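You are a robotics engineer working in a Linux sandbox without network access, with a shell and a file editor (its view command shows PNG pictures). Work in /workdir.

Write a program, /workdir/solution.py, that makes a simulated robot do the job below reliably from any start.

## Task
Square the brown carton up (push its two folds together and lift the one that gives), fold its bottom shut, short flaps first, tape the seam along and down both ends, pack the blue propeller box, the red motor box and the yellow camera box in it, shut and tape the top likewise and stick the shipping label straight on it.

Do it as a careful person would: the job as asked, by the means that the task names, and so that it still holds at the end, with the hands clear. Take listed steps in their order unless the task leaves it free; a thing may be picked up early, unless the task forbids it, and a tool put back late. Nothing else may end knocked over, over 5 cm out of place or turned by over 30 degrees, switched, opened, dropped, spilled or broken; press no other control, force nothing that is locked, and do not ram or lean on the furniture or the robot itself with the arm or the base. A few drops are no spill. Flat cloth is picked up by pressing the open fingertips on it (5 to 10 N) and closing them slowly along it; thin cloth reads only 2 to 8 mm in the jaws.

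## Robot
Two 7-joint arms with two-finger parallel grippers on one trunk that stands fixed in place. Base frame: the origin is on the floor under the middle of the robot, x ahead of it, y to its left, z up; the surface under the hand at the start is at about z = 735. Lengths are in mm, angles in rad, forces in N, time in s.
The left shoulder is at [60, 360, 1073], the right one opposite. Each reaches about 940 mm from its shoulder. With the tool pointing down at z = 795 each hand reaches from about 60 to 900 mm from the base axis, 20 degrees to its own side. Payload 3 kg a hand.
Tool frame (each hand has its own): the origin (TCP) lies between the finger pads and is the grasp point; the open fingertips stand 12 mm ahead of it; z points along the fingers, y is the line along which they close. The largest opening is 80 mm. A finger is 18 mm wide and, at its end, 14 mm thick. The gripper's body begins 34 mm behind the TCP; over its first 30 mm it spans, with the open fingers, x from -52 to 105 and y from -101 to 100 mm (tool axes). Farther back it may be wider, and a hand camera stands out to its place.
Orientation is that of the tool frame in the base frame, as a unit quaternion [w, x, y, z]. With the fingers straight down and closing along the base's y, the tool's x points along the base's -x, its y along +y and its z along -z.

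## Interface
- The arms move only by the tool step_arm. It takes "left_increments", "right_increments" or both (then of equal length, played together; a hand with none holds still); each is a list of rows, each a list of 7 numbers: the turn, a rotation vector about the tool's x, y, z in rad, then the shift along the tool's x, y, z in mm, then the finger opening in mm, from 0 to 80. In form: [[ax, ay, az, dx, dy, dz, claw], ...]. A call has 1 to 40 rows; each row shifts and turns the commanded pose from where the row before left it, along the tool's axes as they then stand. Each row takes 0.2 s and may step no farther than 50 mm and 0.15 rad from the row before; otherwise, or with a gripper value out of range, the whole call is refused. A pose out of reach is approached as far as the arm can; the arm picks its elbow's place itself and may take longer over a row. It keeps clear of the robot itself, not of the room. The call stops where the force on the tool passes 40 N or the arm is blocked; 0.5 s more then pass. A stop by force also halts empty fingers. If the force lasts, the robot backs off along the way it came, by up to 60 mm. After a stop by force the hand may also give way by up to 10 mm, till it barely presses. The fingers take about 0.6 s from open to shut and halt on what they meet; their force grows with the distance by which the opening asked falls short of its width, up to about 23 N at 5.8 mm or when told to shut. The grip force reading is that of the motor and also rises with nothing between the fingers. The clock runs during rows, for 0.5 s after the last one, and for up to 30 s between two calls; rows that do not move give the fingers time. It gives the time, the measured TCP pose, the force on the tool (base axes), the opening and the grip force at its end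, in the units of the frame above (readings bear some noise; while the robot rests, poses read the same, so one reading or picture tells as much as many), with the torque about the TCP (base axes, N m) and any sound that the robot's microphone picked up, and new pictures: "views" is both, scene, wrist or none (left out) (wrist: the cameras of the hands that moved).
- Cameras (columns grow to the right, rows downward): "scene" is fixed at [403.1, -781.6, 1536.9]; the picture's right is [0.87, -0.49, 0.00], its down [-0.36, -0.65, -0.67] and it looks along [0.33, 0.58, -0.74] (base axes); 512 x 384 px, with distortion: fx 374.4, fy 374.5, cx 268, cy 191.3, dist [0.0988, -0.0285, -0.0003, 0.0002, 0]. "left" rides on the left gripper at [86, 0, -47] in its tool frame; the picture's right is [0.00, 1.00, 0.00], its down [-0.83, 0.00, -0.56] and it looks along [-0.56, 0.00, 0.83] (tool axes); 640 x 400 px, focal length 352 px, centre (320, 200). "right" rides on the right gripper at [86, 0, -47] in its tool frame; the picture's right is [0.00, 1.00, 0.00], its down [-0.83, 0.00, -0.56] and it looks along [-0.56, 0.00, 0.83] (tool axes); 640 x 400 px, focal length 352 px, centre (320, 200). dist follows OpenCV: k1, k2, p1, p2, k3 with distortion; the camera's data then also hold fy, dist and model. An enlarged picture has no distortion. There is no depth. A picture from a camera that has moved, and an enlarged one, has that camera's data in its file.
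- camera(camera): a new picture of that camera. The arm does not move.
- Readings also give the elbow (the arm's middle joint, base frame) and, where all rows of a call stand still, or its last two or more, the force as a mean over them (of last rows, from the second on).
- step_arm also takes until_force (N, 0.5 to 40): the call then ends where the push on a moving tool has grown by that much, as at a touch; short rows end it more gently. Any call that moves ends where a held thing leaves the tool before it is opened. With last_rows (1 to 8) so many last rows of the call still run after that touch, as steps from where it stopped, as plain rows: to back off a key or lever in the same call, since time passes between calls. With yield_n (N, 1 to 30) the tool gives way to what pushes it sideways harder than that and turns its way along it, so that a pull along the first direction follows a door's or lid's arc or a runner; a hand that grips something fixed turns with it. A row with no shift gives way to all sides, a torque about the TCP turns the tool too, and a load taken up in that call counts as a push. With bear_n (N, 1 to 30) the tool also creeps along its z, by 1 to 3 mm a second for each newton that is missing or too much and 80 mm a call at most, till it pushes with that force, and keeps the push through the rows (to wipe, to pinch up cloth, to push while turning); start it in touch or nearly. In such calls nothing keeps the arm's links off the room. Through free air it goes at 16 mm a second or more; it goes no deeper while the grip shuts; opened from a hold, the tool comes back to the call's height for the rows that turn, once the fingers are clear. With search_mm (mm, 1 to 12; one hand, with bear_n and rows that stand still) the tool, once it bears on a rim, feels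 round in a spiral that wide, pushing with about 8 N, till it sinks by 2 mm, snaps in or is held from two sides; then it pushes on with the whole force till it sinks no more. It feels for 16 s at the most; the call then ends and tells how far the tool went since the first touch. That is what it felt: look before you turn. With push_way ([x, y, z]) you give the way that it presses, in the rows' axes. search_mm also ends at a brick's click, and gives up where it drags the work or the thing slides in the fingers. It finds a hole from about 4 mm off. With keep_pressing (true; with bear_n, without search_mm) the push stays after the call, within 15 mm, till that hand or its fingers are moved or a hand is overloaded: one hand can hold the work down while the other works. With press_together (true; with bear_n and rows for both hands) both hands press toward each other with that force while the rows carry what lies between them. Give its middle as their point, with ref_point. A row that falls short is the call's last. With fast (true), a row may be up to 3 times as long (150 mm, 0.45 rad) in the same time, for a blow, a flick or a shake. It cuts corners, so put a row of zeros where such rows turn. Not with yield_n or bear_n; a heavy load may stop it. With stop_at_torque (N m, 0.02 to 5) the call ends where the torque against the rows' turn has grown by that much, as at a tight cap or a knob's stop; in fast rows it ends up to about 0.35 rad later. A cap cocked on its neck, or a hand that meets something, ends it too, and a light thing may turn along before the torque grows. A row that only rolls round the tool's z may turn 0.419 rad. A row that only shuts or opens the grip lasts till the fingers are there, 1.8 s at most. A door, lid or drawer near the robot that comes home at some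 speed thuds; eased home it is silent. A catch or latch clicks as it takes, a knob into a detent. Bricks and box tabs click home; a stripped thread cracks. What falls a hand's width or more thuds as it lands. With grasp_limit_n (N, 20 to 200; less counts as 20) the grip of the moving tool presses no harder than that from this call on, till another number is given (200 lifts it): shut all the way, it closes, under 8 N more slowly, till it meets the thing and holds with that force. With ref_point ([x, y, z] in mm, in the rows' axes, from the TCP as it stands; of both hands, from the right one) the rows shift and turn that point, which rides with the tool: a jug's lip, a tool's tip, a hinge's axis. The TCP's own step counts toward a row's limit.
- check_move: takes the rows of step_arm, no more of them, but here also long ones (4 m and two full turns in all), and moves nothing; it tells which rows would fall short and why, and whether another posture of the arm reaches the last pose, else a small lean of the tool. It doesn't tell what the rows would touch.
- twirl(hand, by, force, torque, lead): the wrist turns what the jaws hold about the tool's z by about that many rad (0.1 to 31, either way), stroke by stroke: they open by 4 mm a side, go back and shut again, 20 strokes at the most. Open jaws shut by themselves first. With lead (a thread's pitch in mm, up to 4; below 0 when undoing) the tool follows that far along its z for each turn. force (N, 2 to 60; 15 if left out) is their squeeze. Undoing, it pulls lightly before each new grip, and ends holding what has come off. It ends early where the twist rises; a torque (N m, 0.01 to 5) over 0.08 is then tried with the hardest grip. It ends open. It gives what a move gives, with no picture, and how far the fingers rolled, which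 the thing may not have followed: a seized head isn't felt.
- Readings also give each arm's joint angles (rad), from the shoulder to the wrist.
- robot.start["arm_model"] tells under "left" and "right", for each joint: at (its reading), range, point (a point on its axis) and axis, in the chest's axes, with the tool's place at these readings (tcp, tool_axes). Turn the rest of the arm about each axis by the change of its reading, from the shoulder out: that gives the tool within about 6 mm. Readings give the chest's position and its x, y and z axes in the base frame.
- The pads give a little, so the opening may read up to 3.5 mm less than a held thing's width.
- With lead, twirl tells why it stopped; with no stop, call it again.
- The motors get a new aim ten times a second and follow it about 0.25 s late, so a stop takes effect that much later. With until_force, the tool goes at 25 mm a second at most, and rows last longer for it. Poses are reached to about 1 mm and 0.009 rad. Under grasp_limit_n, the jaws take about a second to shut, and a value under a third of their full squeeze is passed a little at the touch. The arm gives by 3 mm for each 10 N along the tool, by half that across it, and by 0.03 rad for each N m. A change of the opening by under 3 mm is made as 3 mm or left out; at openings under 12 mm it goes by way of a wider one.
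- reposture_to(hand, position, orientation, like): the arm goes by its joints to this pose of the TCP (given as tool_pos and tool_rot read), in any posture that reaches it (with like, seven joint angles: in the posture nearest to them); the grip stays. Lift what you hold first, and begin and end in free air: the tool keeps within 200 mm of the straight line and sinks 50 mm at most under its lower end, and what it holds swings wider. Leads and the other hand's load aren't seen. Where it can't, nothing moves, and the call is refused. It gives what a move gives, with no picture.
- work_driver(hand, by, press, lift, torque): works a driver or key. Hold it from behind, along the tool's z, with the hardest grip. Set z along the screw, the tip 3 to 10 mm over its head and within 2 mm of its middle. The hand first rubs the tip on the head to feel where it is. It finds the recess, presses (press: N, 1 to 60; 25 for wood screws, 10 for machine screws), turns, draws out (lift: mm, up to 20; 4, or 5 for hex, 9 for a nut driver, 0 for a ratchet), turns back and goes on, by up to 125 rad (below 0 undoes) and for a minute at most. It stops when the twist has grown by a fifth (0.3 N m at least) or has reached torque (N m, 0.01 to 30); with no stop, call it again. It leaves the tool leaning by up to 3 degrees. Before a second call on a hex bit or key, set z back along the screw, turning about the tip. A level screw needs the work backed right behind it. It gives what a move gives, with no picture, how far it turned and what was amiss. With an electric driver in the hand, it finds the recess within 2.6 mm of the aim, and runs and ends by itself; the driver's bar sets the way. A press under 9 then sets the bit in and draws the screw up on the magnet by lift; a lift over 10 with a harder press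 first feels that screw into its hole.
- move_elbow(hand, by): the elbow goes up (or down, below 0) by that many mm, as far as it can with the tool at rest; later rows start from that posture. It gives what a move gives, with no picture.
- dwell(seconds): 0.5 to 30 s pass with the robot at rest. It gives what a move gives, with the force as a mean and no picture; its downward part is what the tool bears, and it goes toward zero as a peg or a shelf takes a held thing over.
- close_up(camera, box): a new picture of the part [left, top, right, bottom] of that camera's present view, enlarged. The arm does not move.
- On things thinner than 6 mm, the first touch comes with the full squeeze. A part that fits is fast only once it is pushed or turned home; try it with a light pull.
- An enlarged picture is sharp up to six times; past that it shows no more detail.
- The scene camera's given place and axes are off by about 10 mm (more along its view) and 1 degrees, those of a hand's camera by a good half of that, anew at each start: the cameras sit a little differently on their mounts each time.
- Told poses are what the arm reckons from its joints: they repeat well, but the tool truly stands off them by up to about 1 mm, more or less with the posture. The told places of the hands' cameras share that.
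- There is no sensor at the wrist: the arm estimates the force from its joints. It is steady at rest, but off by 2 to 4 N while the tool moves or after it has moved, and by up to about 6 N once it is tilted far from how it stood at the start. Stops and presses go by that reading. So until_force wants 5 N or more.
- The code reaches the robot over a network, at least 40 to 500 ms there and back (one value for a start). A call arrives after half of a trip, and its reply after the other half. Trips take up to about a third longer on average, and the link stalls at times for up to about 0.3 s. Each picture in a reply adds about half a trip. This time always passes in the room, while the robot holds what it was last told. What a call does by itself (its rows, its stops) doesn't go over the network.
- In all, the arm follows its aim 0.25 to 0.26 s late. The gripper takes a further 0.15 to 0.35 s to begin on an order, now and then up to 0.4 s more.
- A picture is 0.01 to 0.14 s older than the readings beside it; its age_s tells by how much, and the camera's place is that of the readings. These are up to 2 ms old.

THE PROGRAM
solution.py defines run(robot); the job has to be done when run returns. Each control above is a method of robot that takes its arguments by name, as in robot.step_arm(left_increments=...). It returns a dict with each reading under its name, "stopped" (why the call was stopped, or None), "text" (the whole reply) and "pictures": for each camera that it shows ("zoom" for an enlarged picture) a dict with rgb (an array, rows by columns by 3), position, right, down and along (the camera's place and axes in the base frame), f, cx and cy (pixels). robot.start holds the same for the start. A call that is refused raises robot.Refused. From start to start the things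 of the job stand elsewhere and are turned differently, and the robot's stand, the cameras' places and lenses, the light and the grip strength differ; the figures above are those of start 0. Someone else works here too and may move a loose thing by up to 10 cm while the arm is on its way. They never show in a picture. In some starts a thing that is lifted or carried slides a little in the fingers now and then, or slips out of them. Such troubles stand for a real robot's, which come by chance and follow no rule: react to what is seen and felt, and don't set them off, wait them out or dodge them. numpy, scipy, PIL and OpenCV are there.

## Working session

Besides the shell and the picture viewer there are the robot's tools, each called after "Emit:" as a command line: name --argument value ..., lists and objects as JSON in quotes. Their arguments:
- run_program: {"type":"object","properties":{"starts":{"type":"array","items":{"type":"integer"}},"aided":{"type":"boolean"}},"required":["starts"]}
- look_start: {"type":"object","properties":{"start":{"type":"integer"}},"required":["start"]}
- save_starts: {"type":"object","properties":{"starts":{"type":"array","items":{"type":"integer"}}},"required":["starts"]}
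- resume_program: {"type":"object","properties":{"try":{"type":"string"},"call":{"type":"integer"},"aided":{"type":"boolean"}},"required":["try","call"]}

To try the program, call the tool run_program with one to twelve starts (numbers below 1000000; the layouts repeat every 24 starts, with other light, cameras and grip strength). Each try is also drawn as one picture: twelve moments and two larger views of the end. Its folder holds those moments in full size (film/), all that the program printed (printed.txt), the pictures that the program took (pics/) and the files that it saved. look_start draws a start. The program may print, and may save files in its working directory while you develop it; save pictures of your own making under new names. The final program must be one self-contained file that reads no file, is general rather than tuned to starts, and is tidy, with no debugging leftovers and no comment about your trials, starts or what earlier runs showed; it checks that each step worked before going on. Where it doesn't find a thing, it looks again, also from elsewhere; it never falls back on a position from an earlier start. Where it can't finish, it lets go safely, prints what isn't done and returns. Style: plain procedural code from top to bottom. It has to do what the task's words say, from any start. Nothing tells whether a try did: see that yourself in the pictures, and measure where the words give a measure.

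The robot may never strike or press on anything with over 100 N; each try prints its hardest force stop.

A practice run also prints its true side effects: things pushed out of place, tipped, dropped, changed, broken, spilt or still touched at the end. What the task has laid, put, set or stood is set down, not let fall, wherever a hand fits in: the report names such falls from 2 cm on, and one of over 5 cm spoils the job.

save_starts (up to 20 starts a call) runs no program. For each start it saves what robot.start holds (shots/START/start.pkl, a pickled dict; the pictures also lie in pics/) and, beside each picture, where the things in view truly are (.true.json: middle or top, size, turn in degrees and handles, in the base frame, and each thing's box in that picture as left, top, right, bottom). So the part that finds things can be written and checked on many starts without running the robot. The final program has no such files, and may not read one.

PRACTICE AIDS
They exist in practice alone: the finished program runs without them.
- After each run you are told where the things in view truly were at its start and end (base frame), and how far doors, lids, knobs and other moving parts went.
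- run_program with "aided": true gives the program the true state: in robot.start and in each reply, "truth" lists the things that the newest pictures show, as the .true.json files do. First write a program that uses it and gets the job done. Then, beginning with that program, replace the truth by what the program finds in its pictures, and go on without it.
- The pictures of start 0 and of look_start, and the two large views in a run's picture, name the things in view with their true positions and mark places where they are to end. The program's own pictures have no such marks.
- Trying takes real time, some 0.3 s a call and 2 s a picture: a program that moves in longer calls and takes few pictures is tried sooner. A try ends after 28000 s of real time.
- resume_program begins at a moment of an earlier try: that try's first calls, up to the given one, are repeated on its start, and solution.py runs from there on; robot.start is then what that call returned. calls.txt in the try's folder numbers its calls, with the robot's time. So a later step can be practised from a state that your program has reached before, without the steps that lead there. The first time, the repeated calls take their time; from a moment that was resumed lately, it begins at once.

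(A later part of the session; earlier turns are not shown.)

```bash
cd /workdir; cat src/6seal.py src/7pack.py
```

```text
# ---------------------------------------------------------------- shutting and taping

SIDES = {'left': 1, 'right': -1}


def on_long_flap(hand, top, angle, arm, pitch, face=1):
    """Shut fingertips on the outer (or, with face -1, inner) face of the long flap on the hand's side."""
    middle, _, left = axes(S.carton, top - 2)
    out = left * SIDES[hand]
    normal = face * (out * cos(angle) + Z * sin(angle))
    point = middle + out * 86.5 + arm * (Z * cos(angle) - out * sin(angle)) + 2 * normal
    azimuth = min(S.carton[2], 12) - 90 if hand == 'left' else S.carton[2] + 90
    return touching(point, normal, pointing(azimuth, pitch))


def reach_across(goals, height, posture='across'):
    """Bring both hands from their own sides to their goals, with the left arm in a posture that suits."""
    middle, _, left = axes(S.carton, height)
    reposture((np.minimum(middle + left * 210, (660, 400, height)), *goals['left'][1:]), POSTURES[posture])
    travel(over=height - 60, **goals)


def fold_long_flaps(top, spread):
    """Crease both long flaps from the sides, right down, so that they spring back no more than half way."""
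    def arcs(*angles):
        return {hand: [on_long_flap(hand, top, angle, 58, 32) for angle in angles] for hand in HANDS}

    look_at_carton(top - 20, standing_edges(top, spread))
    reach_across({hand: back_off(path[0], 45) for hand, path in arcs(-spread - 12).items()}, top + 190)
    move(**arcs(-spread - 12), step=15)
    move(**arcs(*np.linspace(-spread, 85, 9)), step=10)
    move(**{hand: [shifted(path[0], -Z * 13)] for hand, path in arcs(85).items()}, step=4)
    move(**{hand: path + [back_off(path[-1], 70)] for hand, path in arcs(65, 40).items()}, step=15)


def hold_shut(top):
    """Press both long flaps shut near one end with the left hand's open fingers, and see where the seam lies."""
    def pressing(z, opening):
        middle, ahead, _ = axes(S.carton, top + z + 12)
        return middle - ahead * 85, rot(Z, S.carton[2]) @ DOWN, opening

    travel(over=top + 110, right=viewpoint(vec(*S.carton[:2], top - 20), 400, S.carton[2] + 90, 15))
    reposture(shifted(pressing(140, 80), axes(S.carton)[2] * 110), POSTURES['down'])
    for attempt in range(3):
        look_at_carton(top - 20, standing_edges(top, -42), shut_edges(top), here=True)
        go('left', pressing(130, 80), pressing(80, 80))
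        go('left', pressing(30, 80), pressing(22, 40), step=6)
        if not go('left', pressing(-9, 40), step=6, until_force=35) and pose('left')[0][2] < top + 16:
            return look_at_carton(top - 20, shut_edges(top), here=True)
        go('left', pressing(130, 40), step=20)
    raise Trouble('the long flaps would not go shut')


def on_gun(middle, u, w, opening=0):
    """The right hand's grip on the tape gun whose nose points along u and whose roll stands out along w.

    The hand leans back so far that the handle's end bears on it and the heavy nose cannot droop.
    """
    return middle - u * 40 - w * 17, rot(w, -18.5) @ frame(-np.cross(u, w), -u), opening


def rolling(point, ahead, tilt, lean=0):
    """The grip that puts the gun's roller at a point, nose down, its handle tilted back from 'ahead' and leant left."""
    up = rot(ahead, -lean) @ Z
    u, w = ahead * sin(tilt) - up * cos(tilt), ahead * cos(tilt) + up * sin(tilt)
    return on_gun(point - u * 141.5 + w * 50.5, u, w)


def at_gun_rest(place, opening=0):
    return on_gun(*axes(place, 764), opening)


def look_for_gun():
    """Look where the gun was last, and then over the right of the table."""
    views = around(vec(*S.gun[:2], 780) - X * 40, 330, lean=12)
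    views += [viewpoint(vec(S.edge + 200, y, TABLE), 480, spin) for y, spin in ((-550, 0), (-350, 60), (-750, -45))]
    S.gun = seek('right', 'the tape gun', find_gun, views)


def room_at_gun(p, R, opening):
    """How well the right hand clears the carton in a pose, stays within its reach and within the range of its wrist."""
    twist = wrap(lean_and_spin(R)[1] - bearing(p - SHOULDER['right']) - 45)
    clearance = gap(p + hand_points(opening) @ R.T, [(S.carton, 125, 92, S.top + 10)])
    return min(clearance - 4, 785 - reach('right', p, R), 140 - abs(twist))


def draw_gun_home():
    """Press the fingertips on the hub of a gun that cannot be taken as it lies, and slide it toward its home."""
    def pressing(share, spin, lean):
        place = S.gun + vec(*S.gun_home[:2] - S.gun[:2], np.clip(wrap(S.gun_home[2] - S.gun[2]), -70, 70)) * share
        hub = placed(place[None], vec(35, 10, 788)[None])[0, 0]
        outward = np.cross(Z, unit((hub - SHOULDER['right']) * (1, 1, 0)))
        return *touching(hub, Z, rot(outward, -lean) @ rot(Z, spin + place[2]) @ DOWN)[:2], 40

    shares = np.linspace(0, 1, 7)
    ways = [[pressing(share, spin, lean) for share in shares] for spin in range(0, 360, 15) for lean in (0, 15)]
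    way = max(ways, key=lambda way: min(room_at_gun(*stop) for stop in way))
    if room_at_gun(*way[0]) < -3:
        raise Trouble('the tape gun is out of reach')
    travel(over=S.top + 60, right=shifted(way[0], Z * 30))
    go('right', way[0], step=6)
    go('right', *way, shifted(way[-1], Z * 40), step=12)


def take_gun():
    """Pick the gun up by its handle; False if the hand does not get at it where it lies."""
    for attempt in range(4):
        if room_at_gun(*at_gun_rest(S.gun, 80)) < 0:
            return False
        travel(over=900, right=shifted(at_gun_rest(S.gun, 80), Z * 75))
        if confirm_gun(photograph('right')):
            go('right', shifted(at_gun_rest(S.gun, 60), Z * 40))
            if not go('right', at_gun_rest(S.gun, 60), step=12, until_force=12) and 18 < grip('right', 0) < 26:
                go('right', shifted(at_gun_rest(S.gun), Z * 45), step=15)
                return True
            grip('right', 60)
            go('right', shifted(S.aim['right'], Z * 100))
        look_for_gun()
    raise Trouble('the tape gun could not be picked up')


def put_gun_back():
    S.gun = S.gun_home
    place = at_gun_rest(S.gun)
    go('right', *swing('right', S.aim['right'], shifted(place, Z * 45)), *[shifted(place, Z * z) for z in (20, 13, 7, 3, 1)])
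    grip('right', 60)
    go('right', shifted(S.aim['right'], Z * 130))


def steadying(place, top):
    """The left hand's open fingertips on the shut carton, beside the seam and clear of the gun at the near end."""
    middle, ahead, left = axes(place, top)
    return *touching(middle + ahead * 30 + left * 34, Z, rot(Z, place[2] - 90) @ rot(Y, -14) @ DOWN)[:2], 80


def tape_seam(top):
    """Roll tape up the far end, along the seam and down the near end, and cut it."""
    middle, ahead, left = axes(S.carton, top)

    def roller(x, z, tilt, y=0, lean=0):
        nose = ahead * sin(tilt) - Z * cos(tilt)
        return rolling(middle + ahead * x + left * y + Z * z + nose * deeper, ahead, tilt, lean)

    end, deeper = 123.3, 0
    far, near = (-53, -60) if top == BOTTOM else (-48, -49)     # how far down the ends the roller goes
    go('right', roller(end, 815 - top, 42, -300, 22), roller(end + 30, far, 22, -155, 4), roller(end + 30, far, 8),
       *[roller(end + out, far, 8) for out in (22, 16, 12, 8, 4, 0, -3, -5, -5)])
    go('right', roller(end - 9, -25, 8), roller(end - 10, -5, 8), step=4)
    go('right', roller(end - 10, 8, 8), roller(end - 10, 19, 8), roller(end - 24, 19, 8), roller(end - 24, 7, 8), step=4)
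    for _ in range(2):      # the arm gives by 6.5 mm when the roller presses as it should
        deeper += 6.5 - (pose('right')[0] - S.aim['right'][0])[2]
        go('right', roller(end - 24, 7, 8), step=4)
    go('right', roller(end - 55, 7, 8), step=6)
    holder = steadying(S.carton, top)
    go('left', shifted(S.aim['left'], Z * 18), shifted(S.aim['left'], Z * 35 - ahead * 20 + left * 40),
       shifted(S.aim['left'], Z * 50 + left * 230), step=25)
    go('right', roller(40, 6, 12), roller(-13, 6, 25), roller(-63, 6, 40), roller(20 - end, 5, 50), roller(10 - end, 5, 55), step=8)
    travel(over=top + 70, left=shifted(holder, Z * 15))
    go('left', shifted(holder, -Z * 10), step=5)
    go('right', roller(-end - 10, 5, 60), roller(-end - 14, 0, 70), roller(-end - 14, -8, 85), step=5, turn=4)
    go('right', roller(-end + 1, -8, 85), roller(-end + 1, -8, 85), step=4)
    go('right', roller(-end + 1, near, 85), step=5)
    go('right', roller(-end - 4, near, 60), roller(-end - 4, near, 38), step=10, turn=4)
    away = [(-end - 30, near, 44), (-end - 36, near + 10, 40, -160), (20, 815 - top, 42, -300, 22)]
    move(right=[roller(*stop) for stop in away] + [shifted(at_gun_rest(S.gun_home), Z * 45)],
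         left=[shifted(holder, -Z * 10), shifted(holder, Z * 30 + left * 60), shifted(holder, Z * 90 + left * 200)])


def taping_place():
    """Where the carton will stand: on the table, clear of its neighbours and within reach of both hands."""
    needs = [grid(np.linspace(-125, 125, 11), vec(-95, 100), TABLE), grid(vec(125, 160), vec(-35, 0, 35), TABLE),
             grid(np.linspace(-102, 102, 7), vec(130, 170, 210), TABLE), grid(vec(-45, 45), vec(250, 300, 350), TABLE)]
    points = np.vstack([need.reshape(-1, 3) for need in needs])     # the carton, the gun's nose and the left hand

    def margins(place):
        middle, ahead, _ = axes(place, BOTTOM)
        p, R, _ = rolling(middle - ahead * 137, ahead, 80)
        return vec(place[0] - S.edge - 100, S.edge + 200 - place[0], place[1] - S.gun[1] - 290,
                   gap(placed(place[None], points)[0], [feeder()]) - 10,
                   np.linalg.norm(p - 207 * R[:, 2] - SHOULDER['right']) - 265,
                   800 - reach('right', *rolling(middle + ahead * 160, ahead, 8)[:2]),
                   770 - reach('left', *steadying(place, BOTTOM)[:2]))

    places = np.stack(np.meshgrid(np.arange(580, 700, 6.), np.arange(-210, -80, 10.), np.arange(0, 29, 4.)), -1)
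    return min(places.reshape(-1, 3),
               key=lambda place: np.exp(-margins(place) / 8).sum() + abs(place[2]) / 100 + abs(place[1] + 130) / 300)


def shows_tape(picture, origin, along, across, stretch):
    """Whether the middle of a face differs in colour from its sides all along a stretch."""
    points = origin + np.arange(*stretch, 6)[:, None, None] * along + vec(-40, -11, 11, 40)[:, None] * across
    colours = sample(cv2.GaussianBlur(shades(picture), (0, 0), 1.2), project(picture, points))
    contrast = np.linalg.norm(colours[:, 1:3].mean(1) - colours[:, ::3].mean(1), axis=1)
    S.qq.append(np.sort(contrast)[:2].round(2))
    return np.sum(contrast < .07) < 2


def is_taped(top):
    """Look at the seam and at both ends."""
    S.qq = []
    travel(over=top + 130, left=REST['left'], right=viewpoint(vec(*S.carton[:2], top - 20), 400, S.carton[2] + 90, 15))
    look_at_carton(top - 20, standing_edges(top, -42), shut_edges(top), here=True)
    middle, ahead, left = axes(S.carton, top)
    taped = shows_tape(photograph('right'), middle, ahead, left, (-114, 115))
    for end, spin, lean in ((1, 180, 18), (-1, 0, 0)):
        R = rot(Z, S.carton[2] + spin) @ rot(Y, lean) @ DOWN
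        travel(over=top + 110, right=(middle + ahead * end * 225 + Z * 130 - R @ vec(86, 0, -47), R, 80))
        taped &= shows_tape(photograph('right'), middle + ahead * end * 123, -Z, left, (9, 52))
    return taped


def lose_gun():
    """Open the hand that the gun has slipped from; the gun lies somewhere below it."""
    S.gun = vec(*(pose('right')[0] - pose('right')[1] @ X * 40)[:2], S.gun[2])
    grip('right', 80)


def tape(top):
    """Hold the long flaps shut and tape them, until the tape is seen to lie as it should."""
    S.top = top
    for attempt in range(5):
        hold_shut(top)
        look_for_gun()
        if S.gun_home is None:
            S.gun_home = S.gun
        try:
            if take_gun():
                tape_seam(top)
                put_gun_back()
        except Slipped:
            lose_gun()
        taped = is_taped(top)
        tidy_gun()
        if taped:
            return
    raise Trouble('the tape did not take')


def tidy_gun():
    """See that the gun lies where it was found."""
    for attempt in range(7):
        look_for_gun()
        if np.linalg.norm(S.gun[:2] - S.gun_home[:2]) < 20 and abs(wrap(S.gun[2] - S.gun_home[2])) < 12:
            return
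        try:
            put_gun_back() if take_gun() else draw_gun_home()
        except Slipped:
            lose_gun()
    raise Trouble('the tape gun could not be put back')


# ---------------------------------------------------------------- turning over and packing

def turn_over():
    """Take the carton between both hands by its long walls and turn it end over end."""
    def holding(turn, place, z, clearance):
        middle, _, left = axes(place, z)
        ways = {}
        for hand, side in SIDES.items():
            R = rot(left, turn - 180) @ pointing(place[2] - 90 * side, -14 * cos(turn))
            ways[hand] = middle + left * side * (88.3 + clearance + 9 * abs(left @ R @ X)) - R @ Z * 12, R, 80
        return ways

    def through(*stops, **options):
        move(**{hand: [holding(*stop)[hand] for stop in stops] for hand in HANDS}, **options)

    start, goal = S.carton, S.standing
    travel(over=1040, right=holding(180, start, 1040, 60)['right'])
    go('right', *[holding(turn, start, 1040, 60)['right'] for turn in range(150, -1, -30)])
    reach_across(holding(0, start, 1020, 45), 1080, 'across, rolled')
    through((0, start, 851, 30), (0, start, 851, 10))
    through((0, start, 851, -6), step=4)
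    if (force('left') - force('right')) @ axes(start)[2] < 10:
        raise Trouble('the carton is not between the hands')
    through((0, start, 915, -6), step=15)
    through(*[(turn, start + (goal - start) * turn / 180, 915, -6) for turn in range(15, 181, 15)], turn=6)
    through((180, goal, 822, -6), step=18)
    through((180, goal, 807, -6), (180, goal, 807, 8), step=4)
    through((180, goal, 830, 40), (180, goal, 960, 60))
    S.carton, S.clear = goal.copy(), 985


def slide(goal, spread):
    """Take the upright carton by its right long flap, which is spread by this angle, and slide it to a place."""
    def pinching(place, arm, opening):
        middle, ahead, left = axes(place, TOP - 1)
        R = rot(ahead, spread) @ rot(Z, place[2]) @ DOWN
        return middle - left * 86.5 - R @ Z * arm, R, opening

    start = S.carton
    travel(over=990, right=pinching(start, 120, 50))
    go('right', pinching(start, 66, 50), step=15)
    if not 1 < grip('right', 0) < 7:
        raise Trouble('the long flap was missed')
    go('right', *[pinching(start + (goal - start) * share, 66, 0) for share in np.linspace(0, 1, 7)], step=15, turn=5)
    grip('right', 40)
    go('right', pinching(goal, 125, 40))
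    S.carton = goal.copy()


def spread_long_flaps():
    """Bend the long top flaps outward, so that a hand fits in between them."""
    def arcs(*angles):
        return {hand: [on_long_flap(hand, TOP, angle, 68, 45, -1) for angle in angles] for hand in HANDS}

    reach_across({hand: shifted(path[0], Z * 60) for hand, path in arcs(24).items()}, 1030)
    move(**arcs(24, 12, 0, -15, -30, -45, -60, -75, -88, -97), step=10)
    move(**{hand: path + [shifted(path[-1], Z * 70)] for hand, path in arcs(-70, -50, -30).items()}, step=15)
    rest('right')
    reposture((vec(*(axes(S.carton)[0] + axes(S.carton)[2] * 220)[:2], 1040), DOWN, 80), POSTURES['down'])


# How far to the left of the seam each box goes. The blue one lies across the floor and the others lie on it,
# so that all of them are clear of the short flaps' sweep.
PACKING = {'blue': 0, 'red': 40, 'yellow': -36}


def shows_inside(picture, colour, z):
    """Whether a box's colour shows within the carton's walls."""
    points = placed(S.carton[None], grid(np.arange(-110, 110, 3.), np.arange(-80, 80, 3.), z).reshape(-1, 3))[0]
    pixels = project(picture, points)
    seen = sample(colour_mask(picture, colour), pixels) * in_view(picture, pixels)
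    S.q = seen.sum() * 9
    return seen.sum() * 9 > 400


def lower_in(colour, hold, top):
    """Set the held box down in the carton, its top at this height; False if something is in its way."""
    middle, _, left = axes(S.carton)
    goal = held_at(vec(*(middle + left * PACKING[colour])[:2], S.carton[2] + 90), top, hold)
    travel(over=S.clear, left=(vec(*goal[0][:2], 965), goal[1]))
    blocked = go('left', shifted(goal, -Z), step=8, until_force=12) and pose('left')[0][2] > goal[0][2] + 12
    if not blocked:
        let_go(colour)
    go('left', (vec(*goal[0][:2], S.clear), goal[1]), step=25)
    return not blocked


def pack(colour, floor):
    """Put a box into the carton, on top of what reaches up to this floor, and tell how high it stands."""
    for attempt in range(6):
        put_aside(colour)
        try:
            hold = take_box(colour, True)
            top = floor + S.boxes[colour][1][2]
            if hold is None:
                continue
            look_at_carton(TOP, OPEN)
            rest('right')
            if not lower_in(colour, hold, top):
                set_down(colour, S.boxes[colour][0], hold)
                continue
        except Slipped:
            top = floor + BOXES[colour][2]
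        travel(over=S.clear, left=viewpoint(vec(*S.carton[:2], TOP), 250, S.carton[2] - 45, 15))
        if shows_inside(photograph('left'), colour, floor + 30):
            del S.boxes[colour]
            return top
        look_for_box(colour)
    raise Trouble(f'the {colour} box could not be packed')


def pack_boxes():
    floor = pack('blue', 738.5)
    pack('red', floor)
    pack('yellow', floor)


def crease_top_short_flaps():
    """Fold both short flaps in, and pinch them against the end walls so that they spring back to a right angle."""
    middle, ahead, _ = axes(S.carton, 847)

    def hands(*stops):
        """Each stop is how far out the hands stand, the height of the fingertips and their opening."""
        return {hand: [(middle - ahead * side * out + Z * z, rot(Z, S.carton[2] - 90 * side) @ rot(Y, 8) @ DOWN, opening)
                       for out, z, opening in stops] for hand, side in SIDES.items()}

    travel(over=960, **{hand: path[0] for hand, path in hands((157, 110, 0)).items()})
    move(**hands((157, 62, 0)), step=20)
    move(**hands((135, 62, 0), (130, 59, 20), (128, 52, 43), (126, 42, 60), (125.5, 30, 74), (125.5, 16, 80), (125.5, 3, 80)), step=4)
    move(**hands((125.5, -34, 80)), step=8)
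    for out, opening in ((122, 60), (119, 40), (117, 26), (116.5, 14)):
        with suppress(Slipped):
            move(**hands(*[(out, -34, opening)] * 3))
    move(**hands((117, -34, 40), (120, -34, 70), (122, -34, 70), (125, 10, 70), (135, 50, 70), (140, 110, 70)), step=15)
```

```bash
cd /workdir; cat src/8label.py src/9run.py src/dev.py; cat build.sh sum.sh f.sh
```

```text
# ---------------------------------------------------------------- labelling

def label_pinch(opening=56):
    """The left hand, edgewise, at the label's free end, which bends up about a line 38 mm in as the fingers shut."""
    middle, ahead, _ = axes(S.label, 810)
    R = pointing(S.label[2], 40, -90)
    return middle - ahead * 19 - R @ Z * np.interp(opening, (0, 16, 30, 49), (38.5, 38.3, 36.7, 32)), R, opening


def look_for_label():
    S.label = seek('left', 'the label', find_label, around(vec(*S.label[:2], 810), 330, (0, -35, -70), 15))


def make_way_for_label():
    """Slide the carton aside if it stands where the hand has to be to take the label."""
    p, R, opening = label_pinch()
    hand = np.vstack([p - axes(S.label)[1] * back + hand_points(opening) @ R.T for back in (0, 18, 36)])

    def room(place):
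        points = outline(place, (250, 180))
        return min(gap(hand, [(place, 125, 90, TOP)]), gap(points, [feeder(), (S.gun, 155, 65, 793)]))

    for attempt in range(4):
        look_at_carton(TOP - 20, shut_edges(TOP))
        if gap(hand, [(S.carton, 125, 90, TOP)]) > 12:
            return
        places = np.stack(np.meshgrid(np.arange(S.edge + 95, 700, 10), np.arange(-330, -60, 10), np.arange(-8, 25, 8)), -1)
        goal = max(places.reshape(-1, 3), key=lambda place: min(room(place), 30) - np.linalg.norm(place - S.carton) / 20)
        rest('left')
        drag(goal, vec(0, 0, TOP + 3), 90)
        S.carton = goal
    raise Trouble('the carton could not be moved away from the label')


def take_label():
    """Pinch the label's free end and peel the label off its feeder."""
    pinch, ahead = label_pinch(), axes(S.label)[1]
    reposture(shifted(pinch, Z * 190 - ahead * 100), POSTURES['edgewise'])
    go('left', shifted(pinch, Z * 60 - ahead * 36), shifted(pinch, -ahead * 36), step=20)
    go('left', pinch, step=8)
    with suppress(Blocked):
        go('left', *[label_pinch(opening) for opening in (50, 44, 38, 30, 23, 16, 16, 16, 0, 0, 0)])
    go('left', shifted(label_pinch(0), Z * 98 - ahead * 39), step=6)


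def lay_label():
    """Trail the label's far end onto the left long flap, lower the rest, draw the fingers out and press it down."""
    middle, ahead, left = axes(S.carton, TOP)

    def trailing(x, z, pitch, opening=0):
        return middle + left * 45 + ahead * x + Z * z, pointing(S.carton[2], pitch, -90), opening

    reposture(trailing(-11, 180, 40), POSTURES['edgewise'])
    holder = touching(middle - left * 65 + ahead * 60, Z, pointing(S.carton[2] + 84, 45))
    travel(over=TOP + 80, right=shifted(holder, Z * 20))
    go('right', shifted(holder, -Z * 7), step=6)
    go('left', trailing(-11, 90, 40), step=20)
    go('left', trailing(-13, 75, 42), trailing(-22, 55, 48), trailing(-32, 35, 58), trailing(-38, 27, 65), step=6)
    grip('left', 24)
    go('left', trailing(-80, 27, 65, 24), step=5)
    go('left', trailing(-85, 70, 70, 24), trailing(19, 60, 90, 43), step=15)
    for x in (19, -9):
        go('left', trailing(x, 24, 90, 43), step=15)
        go('left', trailing(x, 6, 90, 43), trailing(x, 6, 90, 43), trailing(x, 24, 90, 43), step=6)
    move(left=[trailing(-9, 130, 90, 43)], right=[shifted(holder, Z * 60 - left * 60)], step=25)


def label_slant():
    """By how much the label on the carton is turned from the seam, or None if there is no label on it."""
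    travel(over=TOP + 130, left=REST['left'], right=viewpoint(vec(*S.carton[:2], TOP - 20), 400, S.carton[2] + 90, 15))
    look_at_carton(TOP - 20, shut_edges(TOP), here=True)
    middle, _, left = axes(S.carton)
    picture = photograph('right')
    place, share = fit(picture, shades(picture), rectangle(-57, 57, -38, 38, TOP), vec(*(middle + left * 45)[:2], S.carton[2]), 45, 25)
    S.q = [share]
    return wrap(place[2] - S.carton[2]) if share > .6 else None


def stick_label():
    rest('right')
    for attempt in range(3):
        look_for_label()
        make_way_for_label()
        rest('right')
        try:
            take_label()
            lay_label()
        except Slipped:
            grip('left', 40)
        slant = label_slant()
        if slant is not None:
            if abs(slant) > 6:
                raise Trouble('the label sits askew')
            return
    raise Trouble('the label did not come onto the carton')


# ---------------------------------------------------------------- the job

def square_carton():
    for attempt in range(3):
        drag_carton()
        if square_up(harder=attempt):
            step_onto_roof()
            return true_up()
    raise Trouble('the folds of the flat carton could not be caught')


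def fold_bottom():
    crease_bottom_short_flaps()
    stand_bottom_up()
    fold_long_flaps(BOTTOM, 0)


def tape_bottom():
    tape(BOTTOM)


def open_top():
    turn_over()
    look_at_carton(TOP, standing_edges(TOP, 0, True))
    slide(S.upright, 0)
    look_at_carton(TOP, standing_edges(TOP, 0, True))
    spread_long_flaps()


def fold_top():
    look_at_carton(TOP, OPEN)
    crease_top_short_flaps()
    travel(over=960, left=REST['left'])
    look_at_carton(TOP, standing_edges(TOP, SPREAD))
    slide(S.standing, SPREAD)
    fold_long_flaps(TOP, SPREAD)


def tape_top():
    tape(TOP)


def hands_clear():
    rest(*HANDS)


STEPS = {'finding the things': survey, 'clearing room for the work': clear_the_table,
         'squaring the carton up': square_carton, 'folding the bottom shut': fold_bottom, 'taping the bottom': tape_bottom,
         'turning the carton over': open_top, 'packing the boxes': pack_boxes, 'folding the top shut': fold_top,
         'taping the top': tape_top, 'sticking the label on': stick_label, 'taking the hands away': hands_clear}


def run(robot):
    begin(robot)
    for k, step in enumerate(STEPS.values()):
        try:
            step()
        except (Trouble, robot.Refused) as trouble:
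            print(f'Stopped, because {trouble}. Not done: ' + ', '.join(list(STEPS)[k:]) + '.')
            return

# ================================================================ DEV ONLY
import pickle, os, time
from PIL import Image
np.set_printoptions(suppress=True,precision=2,linewidth=200)
D=SimpleNamespace(n=0,k=0,T={},pics=[],verbose=True,tag='')
def log(*a):
    with open('log.txt','a') as f: print(*a,file=f)
def I(v): return '('+','.join('%d'%round(float(x)) for x in v)+')'
def truth(r,show=True):
    for t in r.get('truth') or []: D.T[t['name']]=t
    Q={t['name'].replace('brown carton','').strip():t for t in r.get('truth') or []}
    s=' '.join('%s=%.0f'%(''.join(w[0] for w in n.split()[:-1])+n.split()[-1][0].upper(),t['now']) for n,t in sorted(Q.items()) if 'now' in t and abs(t['now'])>1.5 and n not in('back wall','right wall'))
    c=Q.get('')
    g=Q.get('red tape gun')
    if g and g['centre'][2]>770:
        p,R=pose('right'); s+=' gun'+I((np.array(g['centre'])-p)@R)+' t%.0f'%(g['tilt']-np.degrees(np.arccos(-R[2,2])))
    s+=''.join(' '+n for n in Q if 'tape' in n and n!='red tape gun')
    w=([I([*c['centre'],c['yaw'],c['tilt']])] if c else [])+s.split(); old=getattr(D,'w',set())
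    if show and Q: log('    T',*[x for x in w if x not in old]); D.w=set(w)
class Spy:
    def __init__(s,r): s.r=r; s.start=r.start; s.Refused=r.Refused
    def __getattr__(s,name):
        f=getattr(s.r,name)
        def call(**kw):
            r=f(**kw); D.n+=1
            if name=='camera':
                r['pictures'][kw['camera']]['opening']=S.now.get(kw['camera']+'_grip_width',0)
                truth(r,False); D.pics.append((D.n,kw['camera'],r['pictures'][kw['camera']],r.get('truth')))
            elif 'left_tool_pos' in r and D.verbose:
                o='#%d'%D.n
                for h in HANDS:
                    if h+'_increments' in kw or kw.get('hand')==h:
                        p=np.array(r[h+'_tool_pos']); q=np.array(r[h+'_joint angles']); lo,hi=np.array(RANGE).T; m=np.minimum(q-lo,hi-q)
                        o+=' %s%s e%s F%s g%.0f'%(h[0],I(p),I(p-S.aim[h][0]),I(r[h+'_contact_force']),r[h+'_grip_width'])+(' M%.2f gf%.0f'%(np.array(r[h+'_torque'])@pose(h)[1][:,2],r[h+'_grip_force']) if 19<r[h+'_grip_width']<33 and h=='right' else '')+(' j%d!%.2f'%(m.argmin()+1,m.min()) if m.min()<.15 else '')+(' '+str(q.round(1)).replace(' ',',').replace(',,',',') if getattr(D,'q','')==h else '')
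                x=[l for l in r['text'].split('\n') if not l.startswith(('left','right','time','chest','stopped','stops so')) and l]
                log(o,(r['stopped'] or '')[:90],' '.join(x)[:150])
            return r
        return call
RANGE=[[-2.86234, 2.86234], [-1.72788, 1.72788], [-2.86234, 2.86234], [0.10472, 3.03687], [-2.86234, 2.86234], [-0.57596, 3.12414], [-3.64774, 2.07694]]
def snap(P=None,size=250,cam='scene'):
    D.k+=1; name='s%02d'%D.k; R=S.robot.r
    if P is None: r=R.camera(camera=cam); pic=r['pictures'][cam]
    else:
        if not hasattr(D,'scene'):
            D.scene=R.start.get('pictures',{}).get('scene')
            if D.scene is None: D.scene=R.camera(camera=cam)['pictures'][cam]; D.n+=1
        pic=D.scene; d=np.array(P)-pic['position']; z=d@pic['along']; u=pic['cx']+pic['f']*(d@pic['right'])/z; v=pic['cy']+pic['f']*(d@pic['down'])/z
        hh=size*pic['f']/z; H,W=pic['rgb'].shape[:2]
        r=R.close_up(camera=cam,box=[int(max(0,u-hh*W/H)),int(max(0,v-hh)),int(min(W,u+hh*W/H)),int(min(H,v+hh))]); pic=r['pictures']['zoom']
    D.n+=1; Image.fromarray(pic['rgb']).save(name+'.png'); log('   snap',name); truth(r); return pic
def tr(): truth(S.robot.r.camera(camera='scene')); D.n+=1
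def thing(n):
    t=D.T.get(n); log('    ',n,t and {k:v for k,v in t.items() if k in('centre','yaw','tilt')}); return t
def joints(): log('    q',*[np.round(S.now[h+'_joint angles'],2) for h in HANDS])
def mark(name):
    log('== %s call %d t=%.0f'%(name,D.n,S.now['time_s']))
    pickle.dump(({k:v for k,v in vars(S).items() if k not in('robot','now')},D.n,D.T,getattr(D,'scene',None)),open('mark_%s.pkl'%name,'wb'))
def restore(path):
    st,D.n,D.T,sc=pickle.load(open(path,'rb')); vars(S).update(st)
    if sc is not None: D.scene=sc
def dump(): pickle.dump((D.pics,{k:v for k,v in vars(S).items() if k not in('robot','now')}),open('pics.pkl','wb'))
def check():
    T=D.T
    def e(p,t,dy=0,per=360): return np.round(vec(p[0]-t['centre'][0],p[1]-t['centre'][1],wrap(p[2]-t['yaw']-dy,per)),1)
    o=['edge',round(S.edge),'end',S.end]
    for c,nm in(('blue','blue propeller box'),('red','red motor box'),('yellow','yellow camera box')):
        if nm in T and c in S.boxes: o+=[c,I(S.boxes[c][0]),e(S.boxes[c][0],T[nm],0,180)]
    if 'shipping label' in T: o+=['label',e(S.label,T['shipping label'],90)]
    if 'red tape gun' in T: o+=['gun',I(S.gun),e(S.gun,T['red tape gun'])]
    log(*o)
def ctruth():
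    T=D.T; a,b=T.get('brown carton'),T.get('brown carton back wall')
    log('   carton est',np.round(S.carton,1),'q%.2f'%np.mean(S.q),'true front',a and (a['centre'],a['yaw']),'back',b and b['centre'])
def stages(robot,names,start=None):
    begin(Spy(robot))
    if start: restore(start)
    try:
        for n in names:
            (globals()[n] if isinstance(n,str) else n)()
            if isinstance(n,str):
                if D.verbose: tr()
                ctruth(); mark(n)
                if n in('survey','clear_the_table'): check()
    except Exception as e:
        import traceback; log('FAIL',repr(e),[(f.name,f.lineno) for f in traceback.extract_tb(e.__traceback__)][1:]); joints(); snap()
    dump()
def tracing(fn):
    """run fn with every multi-waypoint go split up and traced"""
    global go
    old=go
    def g(hand,*ws,**o):
        for w in ws:
            r=old(hand,w,**o); tr()
            if r: break
        return r
    go=g
    try: fn()
    finally: go=old
def sn(): snap(vec(*S.carton[:2],860),260)
def after(fn):
    """run fn with the truth logged after every move"""
    global move
    old=move
    def g(*a,**o):
        r=old(*a,**o); tr(); return r
    move=g
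    try: fn()
    finally: move=old
def ends(top):
    """montage of the carton's far end, top and near end, rectified"""
    m,a,l=axes(S.carton,top); v=D.verbose; D.verbose=False; out=[]
    def rect(pic,o,ex,ey,w,h):
        g=o+np.arange(-w,w,.7)[None,:,None]*ex+np.arange(-h,h,.7)[:,None,None]*ey
        return sample(pic['rgb'],project(pic,g))
    travel(over=top+140,left=REST['left'],right=(m+a*195-l*150+Z*110,rot(Z,S.carton[2]+130)@rot(Y,-12)@DOWN,80))
    p=photograph('right'); out.append(rect(p,m+a*123.3-Z*35,l,-Z,70,50)); out.append(rect(p,m+a*60,l,a,70,70))
    travel(over=top+140,right=(m-a*135-l*60+Z*150,rot(Z,S.carton[2]+20)@rot(Y,-12)@DOWN,80))
    q=photograph('right'); out.append(rect(q,m-a*60,l,a,70,70)); out.append(rect(q,m-a*123.3-Z*35,-l,-Z,70,50))
    H=max(o.shape[0] for o in out); D.k+=1
    Image.fromarray(np.hstack([np.pad(o,((0,H-o.shape[0]),(0,4),(0,0))) for o in out])).save('s%02d.png'%D.k); D.verbose=v
def state(path):
    def f():
        aim,claw=S.aim,S.claw; vars(S).update(pickle.load(open(path+'/pics.pkl','rb'))[1]); S.aim=aim
    return f
def whole(robot,first=0,last=99,start=None): stages(robot,[f.__name__ for f in STEPS.values()][first:last],start)
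_look=look_at_carton
def look_at_carton(*a,**k):
    n=len(D.pics); _look(*a,**k); T={t['name']:t for t in D.pics[-1][3] or []}; f,b=T.get('brown carton'),T.get('brown carton back wall')
    log('   look q%.2f n%d'%(S.q,len(D.pics)-n),I(S.carton),'err '+I(S.carton-vec(*np.add(f['centre'],b['centre'])[:2]/2,S.carton[2]+wrap(f['yaw']-S.carton[2],180))) if f and b else '')
_cg=confirm_gun
def confirm_gun(p):
    r=_cg(p); log('   confirm',r,'%.2f'%S.q); return r
def lab():
    r=S.robot.r.camera(camera='left'); D.n+=1; t={x['name']:x for x in r['truth']}.get('shipping label')
    if not t:
        r=S.robot.r.camera(camera='scene'); D.n+=1; t={x['name']:x for x in r['truth']}.get('shipping label')
    m,a,l=axes(S.carton,TOP)
    log('      label',t and (I((vec(*t['centre'])-m)@rot(Z,S.carton[2])),round(wrap(t['yaw']+90-S.carton[2])),t['tilt'],t['size'],t['foot_top_z'],'hand',I((vec(*t['centre'])-pose('left')[0])@pose('left')[1])))
def flat_label(fn=None):
    global TOP,go
    TOP=749; S.carton=vec(*placed(S.carton[None],vec(0,-170,0)[None])[0,0,:2],S.carton[2]); S.clear=950
    rest('right'); look_for_label(); lab()
    take_label(); lab()
    old=go
    def g(hand,*ws,**o):
        for w in ws:
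            old(hand,w,**o)
            if hand=='left': lab()
    go=g
    lay_label(); go=old; lab(); snap(vec(*S.carton[:2],800),200)
#!/bin/bash
# build.sh [devrun.py]: final = src/[1-9]*.py ; dev = final + dev.py + run override on stdin
cd /workdir; cat src/[1-9]*.py > solution.py
if [ "$1" = dev ]; then cat src/dev.py - >> solution.py; fi
python3 -m py_compile solution.py
#!/bin/bash
# sum.sh NNN [lines]: stage marks and failure tail of every try of a run
for R in runs/$1_*; do echo "### $R $(grep '^==' $R/log.txt | awk '{printf "%s:%s ",substr($2,1,9),$4}') $(cat $R/printed.txt|tail -2)"
grep -h "thud\|left the tool" $R/log.txt | cut -c1-200
if grep -q FAIL $R/log.txt; then grep -B${2:-4} -A1 FAIL $R/log.txt | sed 's/  */ /g' | cut -c1-260; fi; done; date
f () 
{ 
    awk -v a=$2 -v b=$3 '/^#/{n=substr($1,2)+0} n>=a&&n<=b' runs/$1/log.txt | sed 's/  */ /g' | cut -c1-${4:-150}
}
```

```bash
cd /workdir; for s in 2 8; do echo == $s; grep -n "^== tape_top" runs/089_start$s/log.txt; sed -n '/^== tape_top/,$p' runs/089_start$s/log.txt | sed 's/  */ /g' | cut -c1-170 | head -40; done; ls runs/089_start2 runs/089_start2/film
```

```text
== 2
329:== tape_top call 345 t=855
== tape_top call 345 t=855
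#346 r(519,-520,1090) e(-1,0,0) F(1,-1,2) g80 
#347 l(690,158,1022) e(0,-1,-1) F(1,0,4) g80 
#349 r(664,-284,1083) e(-1,0,0) F(1,-1,1) g80 
 look q0.76 n1 (596,-113,22) err (-2,1,0)
#351 r(520,-520,1090) e(0,0,0) F(0,-1,0) g80 
#352 l(690,158,1022) e(-1,-1,-1) F(2,0,2) g56 
#353 l(682,148,1020) e(-8,-11,-2) F(3,3,0) g56 
#354 l(746,154,831) e(0,1,1) F(2,1,1) g56 
#355 l(782,156,831) e(-1,1,0) F(2,0,3) g56 
#356 l(778,156,835) e(0,1,0) F(2,0,4) g0 
#357 l(738,153,934) e(0,1,1) F(2,1,0) g0 
#358 l(739,153,1020) e(0,1,0) F(1,3,0) g0 
#359 l(570,-76,1020) e(-169,-228,0) F(2,0,1) g0 
#360 r(679,-158,876) e(1,1,1) F(0,-1,0) g0 
#361 r(679,-159,855) e(1,0,7) F(-6,-1,16) g0 
#362 l(568,-76,930) e(-1,0,0) F(0,0,3) g0 
#363 l(546,-84,872) e(2,1,5) F(5,2,11) g2 
#364 l(548,-83,874) e(4,2,7) F(0,0,2) g24 
#365 l(504,-101,868) e(-1,0,1) F(2,0,2) g24 
#366 l(596,-64,900) e(-1,0,0) F(0,1,3) g43 
#367 l(596,-65,864) e(-1,-1,0) F(-1,0,2) g43 
#368 l(596,-64,864) e(-1,0,0) F(0,2,3) g43 
#369 l(570,-75,864) e(-1,0,0) F(0,0,4) g43 
#370 l(570,-75,864) e(-1,0,0) F(0,-1,3) g43 
#371 l(571,-74,970) e(0,1,0) F(0,2,2) g43 r(701,-214,915) e(1,1,0) F(0,-1,0) g0 
#372 l(420,300,1089) e(0,0,-1) F(-1,1,1) g80 r(664,-283,1082) e(0,1,0) F(0,-1,0) g80 
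 look q0.78 n1 (599,-115,21) err (-1,2,0)
 T (634,-197,787,-159,90) btF=90 ltF=92 lW=88
 carton est [ 599. -115.4 21. ] q1.00 true front ([634.0, -197.0, 787.0], -159.0) back [566.0, -37.0, 787.0]
== stick_label call 375 t=924
#376 l(420,300,1089) e(0,0,-1) F(-1,1,3) g80 r(519,-520,1090) e(-1,0,0) F(1,0,1) g80 
 T
 carton est [ 599. -115.4 21. ] q1.00 true front ([634.0, -197.0, 787.0], -159.0) back [566.0, -37.0, 787.0]
== hands_clear call 377 t=930
== 8
317:== tape_top call 331 t=785
== tape_top call 331 t=785
#332 r(520,-520,1090) e(0,0,0) F(0,1,0) g80 
#333 l(671,185,1022) e(1,0,0) F(2,-1,-1) g80 
#335 r(687,-304,1082) e(0,-1,0) F(1,-1,0) g80 
 look q0.74 n1 (636,-126,16) err (0,0,0)
#337 r(519,-521,1090) e(-1,-1,0) F(0,0,0) g80 
#338 l(671,185,1023) e(0,0,0) F(0,-1,-1) g56 
#339 l(662,184,1020) e(-8,-1,-2) F(2,0,0) g56 
#340 l(727,184,831) e(1,-1,1) F(3,-3,-1) g56 
#341 l(762,184,831) e(0,0,0) F(-1,-1,0) g56 
#342 l(757,183,835) e(0,-1,1) F(0,0,-3) g0 
#343 l(718,184,934) e(0,0,1) F(1,-1,-3) g0 
#344 l(717,184,1022) e(-1,0,2) F(1,-1,-1) g0 
#345 l(612,-86,1020) e(-106,-270,0) F(2,0,-2) g0 
#346 r(713,-180,875) e(0,0,0) F(0,2,1) g0 
#347 r(714,-181,854) e(1,0,6) F(0,1,12) g0 
#348 l(612,-87,931) e(-1,0,1) F(2,-1,1) g0 
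#349 l(591,-92,874) e(4,2,7) F(6,3,11) g0 
#350 l(591,-92,874) e(5,2,8) F(0,-1,0) g24 
#351 l(546,-106,868) e(0,0,1) F(2,0,0) g24 
#352 l(641,-78,901) e(0,0,1) F(0,1,-1) g43 
#353 l(641,-78,864) e(0,0,0) F(0,-2,3) g43 
#354 l(641,-78,864) e(-1,0,0) F(0,0,-1) g43 
#355 l(614,-85,864) e(0,1,0) F(1,-1,-1) g43 
#356 l(614,-86,865) e(0,0,1) F(0,-1,-1) g43 
#357 l(614,-86,971) e(0,0,1) F(-1,0,1) g43 r(729,-238,915) e(-1,0,0) F(0,0,-1) g0 
#358 l(421,301,1091) e(1,1,1) F(2,0,-1) g80 r(686,-304,1083) e(0,0,0) F(0,0,-1) g80 
#359 l(420,301,1090) e(0,1,0) F(1,0,0) g80 
 look q0.75 n1 (635,-127,16) err (0,0,0)
 T (662,-209,787,-164,90) bbF=90 lW=88
 carton est [ 635. -126.9 16.3] q1.00 true front ([662.0, -209.0, 787.0], -164.0) back [608.0, -44.0, 787.0]
== stick_label call 362 t=853
#363 l(420,300,1090) e(0,0,0) F(0,0,2) g80 r(520,-520,1090) e(0,0,0) F(0,0,-1) g80 
 T
 carton est [ 635. -126.9 16.3] q1.00 true front ([662.0, -209.0, 787.0], -164.0) back [608.0, -44.0, 787.0]
== hands_clear call 364 t=859
runs/089_start2:
calls.txt
film
film.png
log.txt
mark_clear_the_table.pkl
mark_fold_bottom.pkl
mark_fold_top.pkl
mark_hands_clear.pkl
mark_open_top.pkl
mark_pack_boxes.pkl
mark_square_carton.pkl
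mark_stick_label.pkl
mark_survey.pkl
mark_tape_bottom.pkl
mark_tape_top.pkl
pics
pics.pkl
printed.txt
solution.py

runs/089_start2/film:
00_0s.png
01_50s.png
02_88s.png
03_135s.png
04_189s.png
05_265s.png
06_360s.png
07_492s.png
08_667s.png
09_782s.png
10_901s.png
11_930s.png
```

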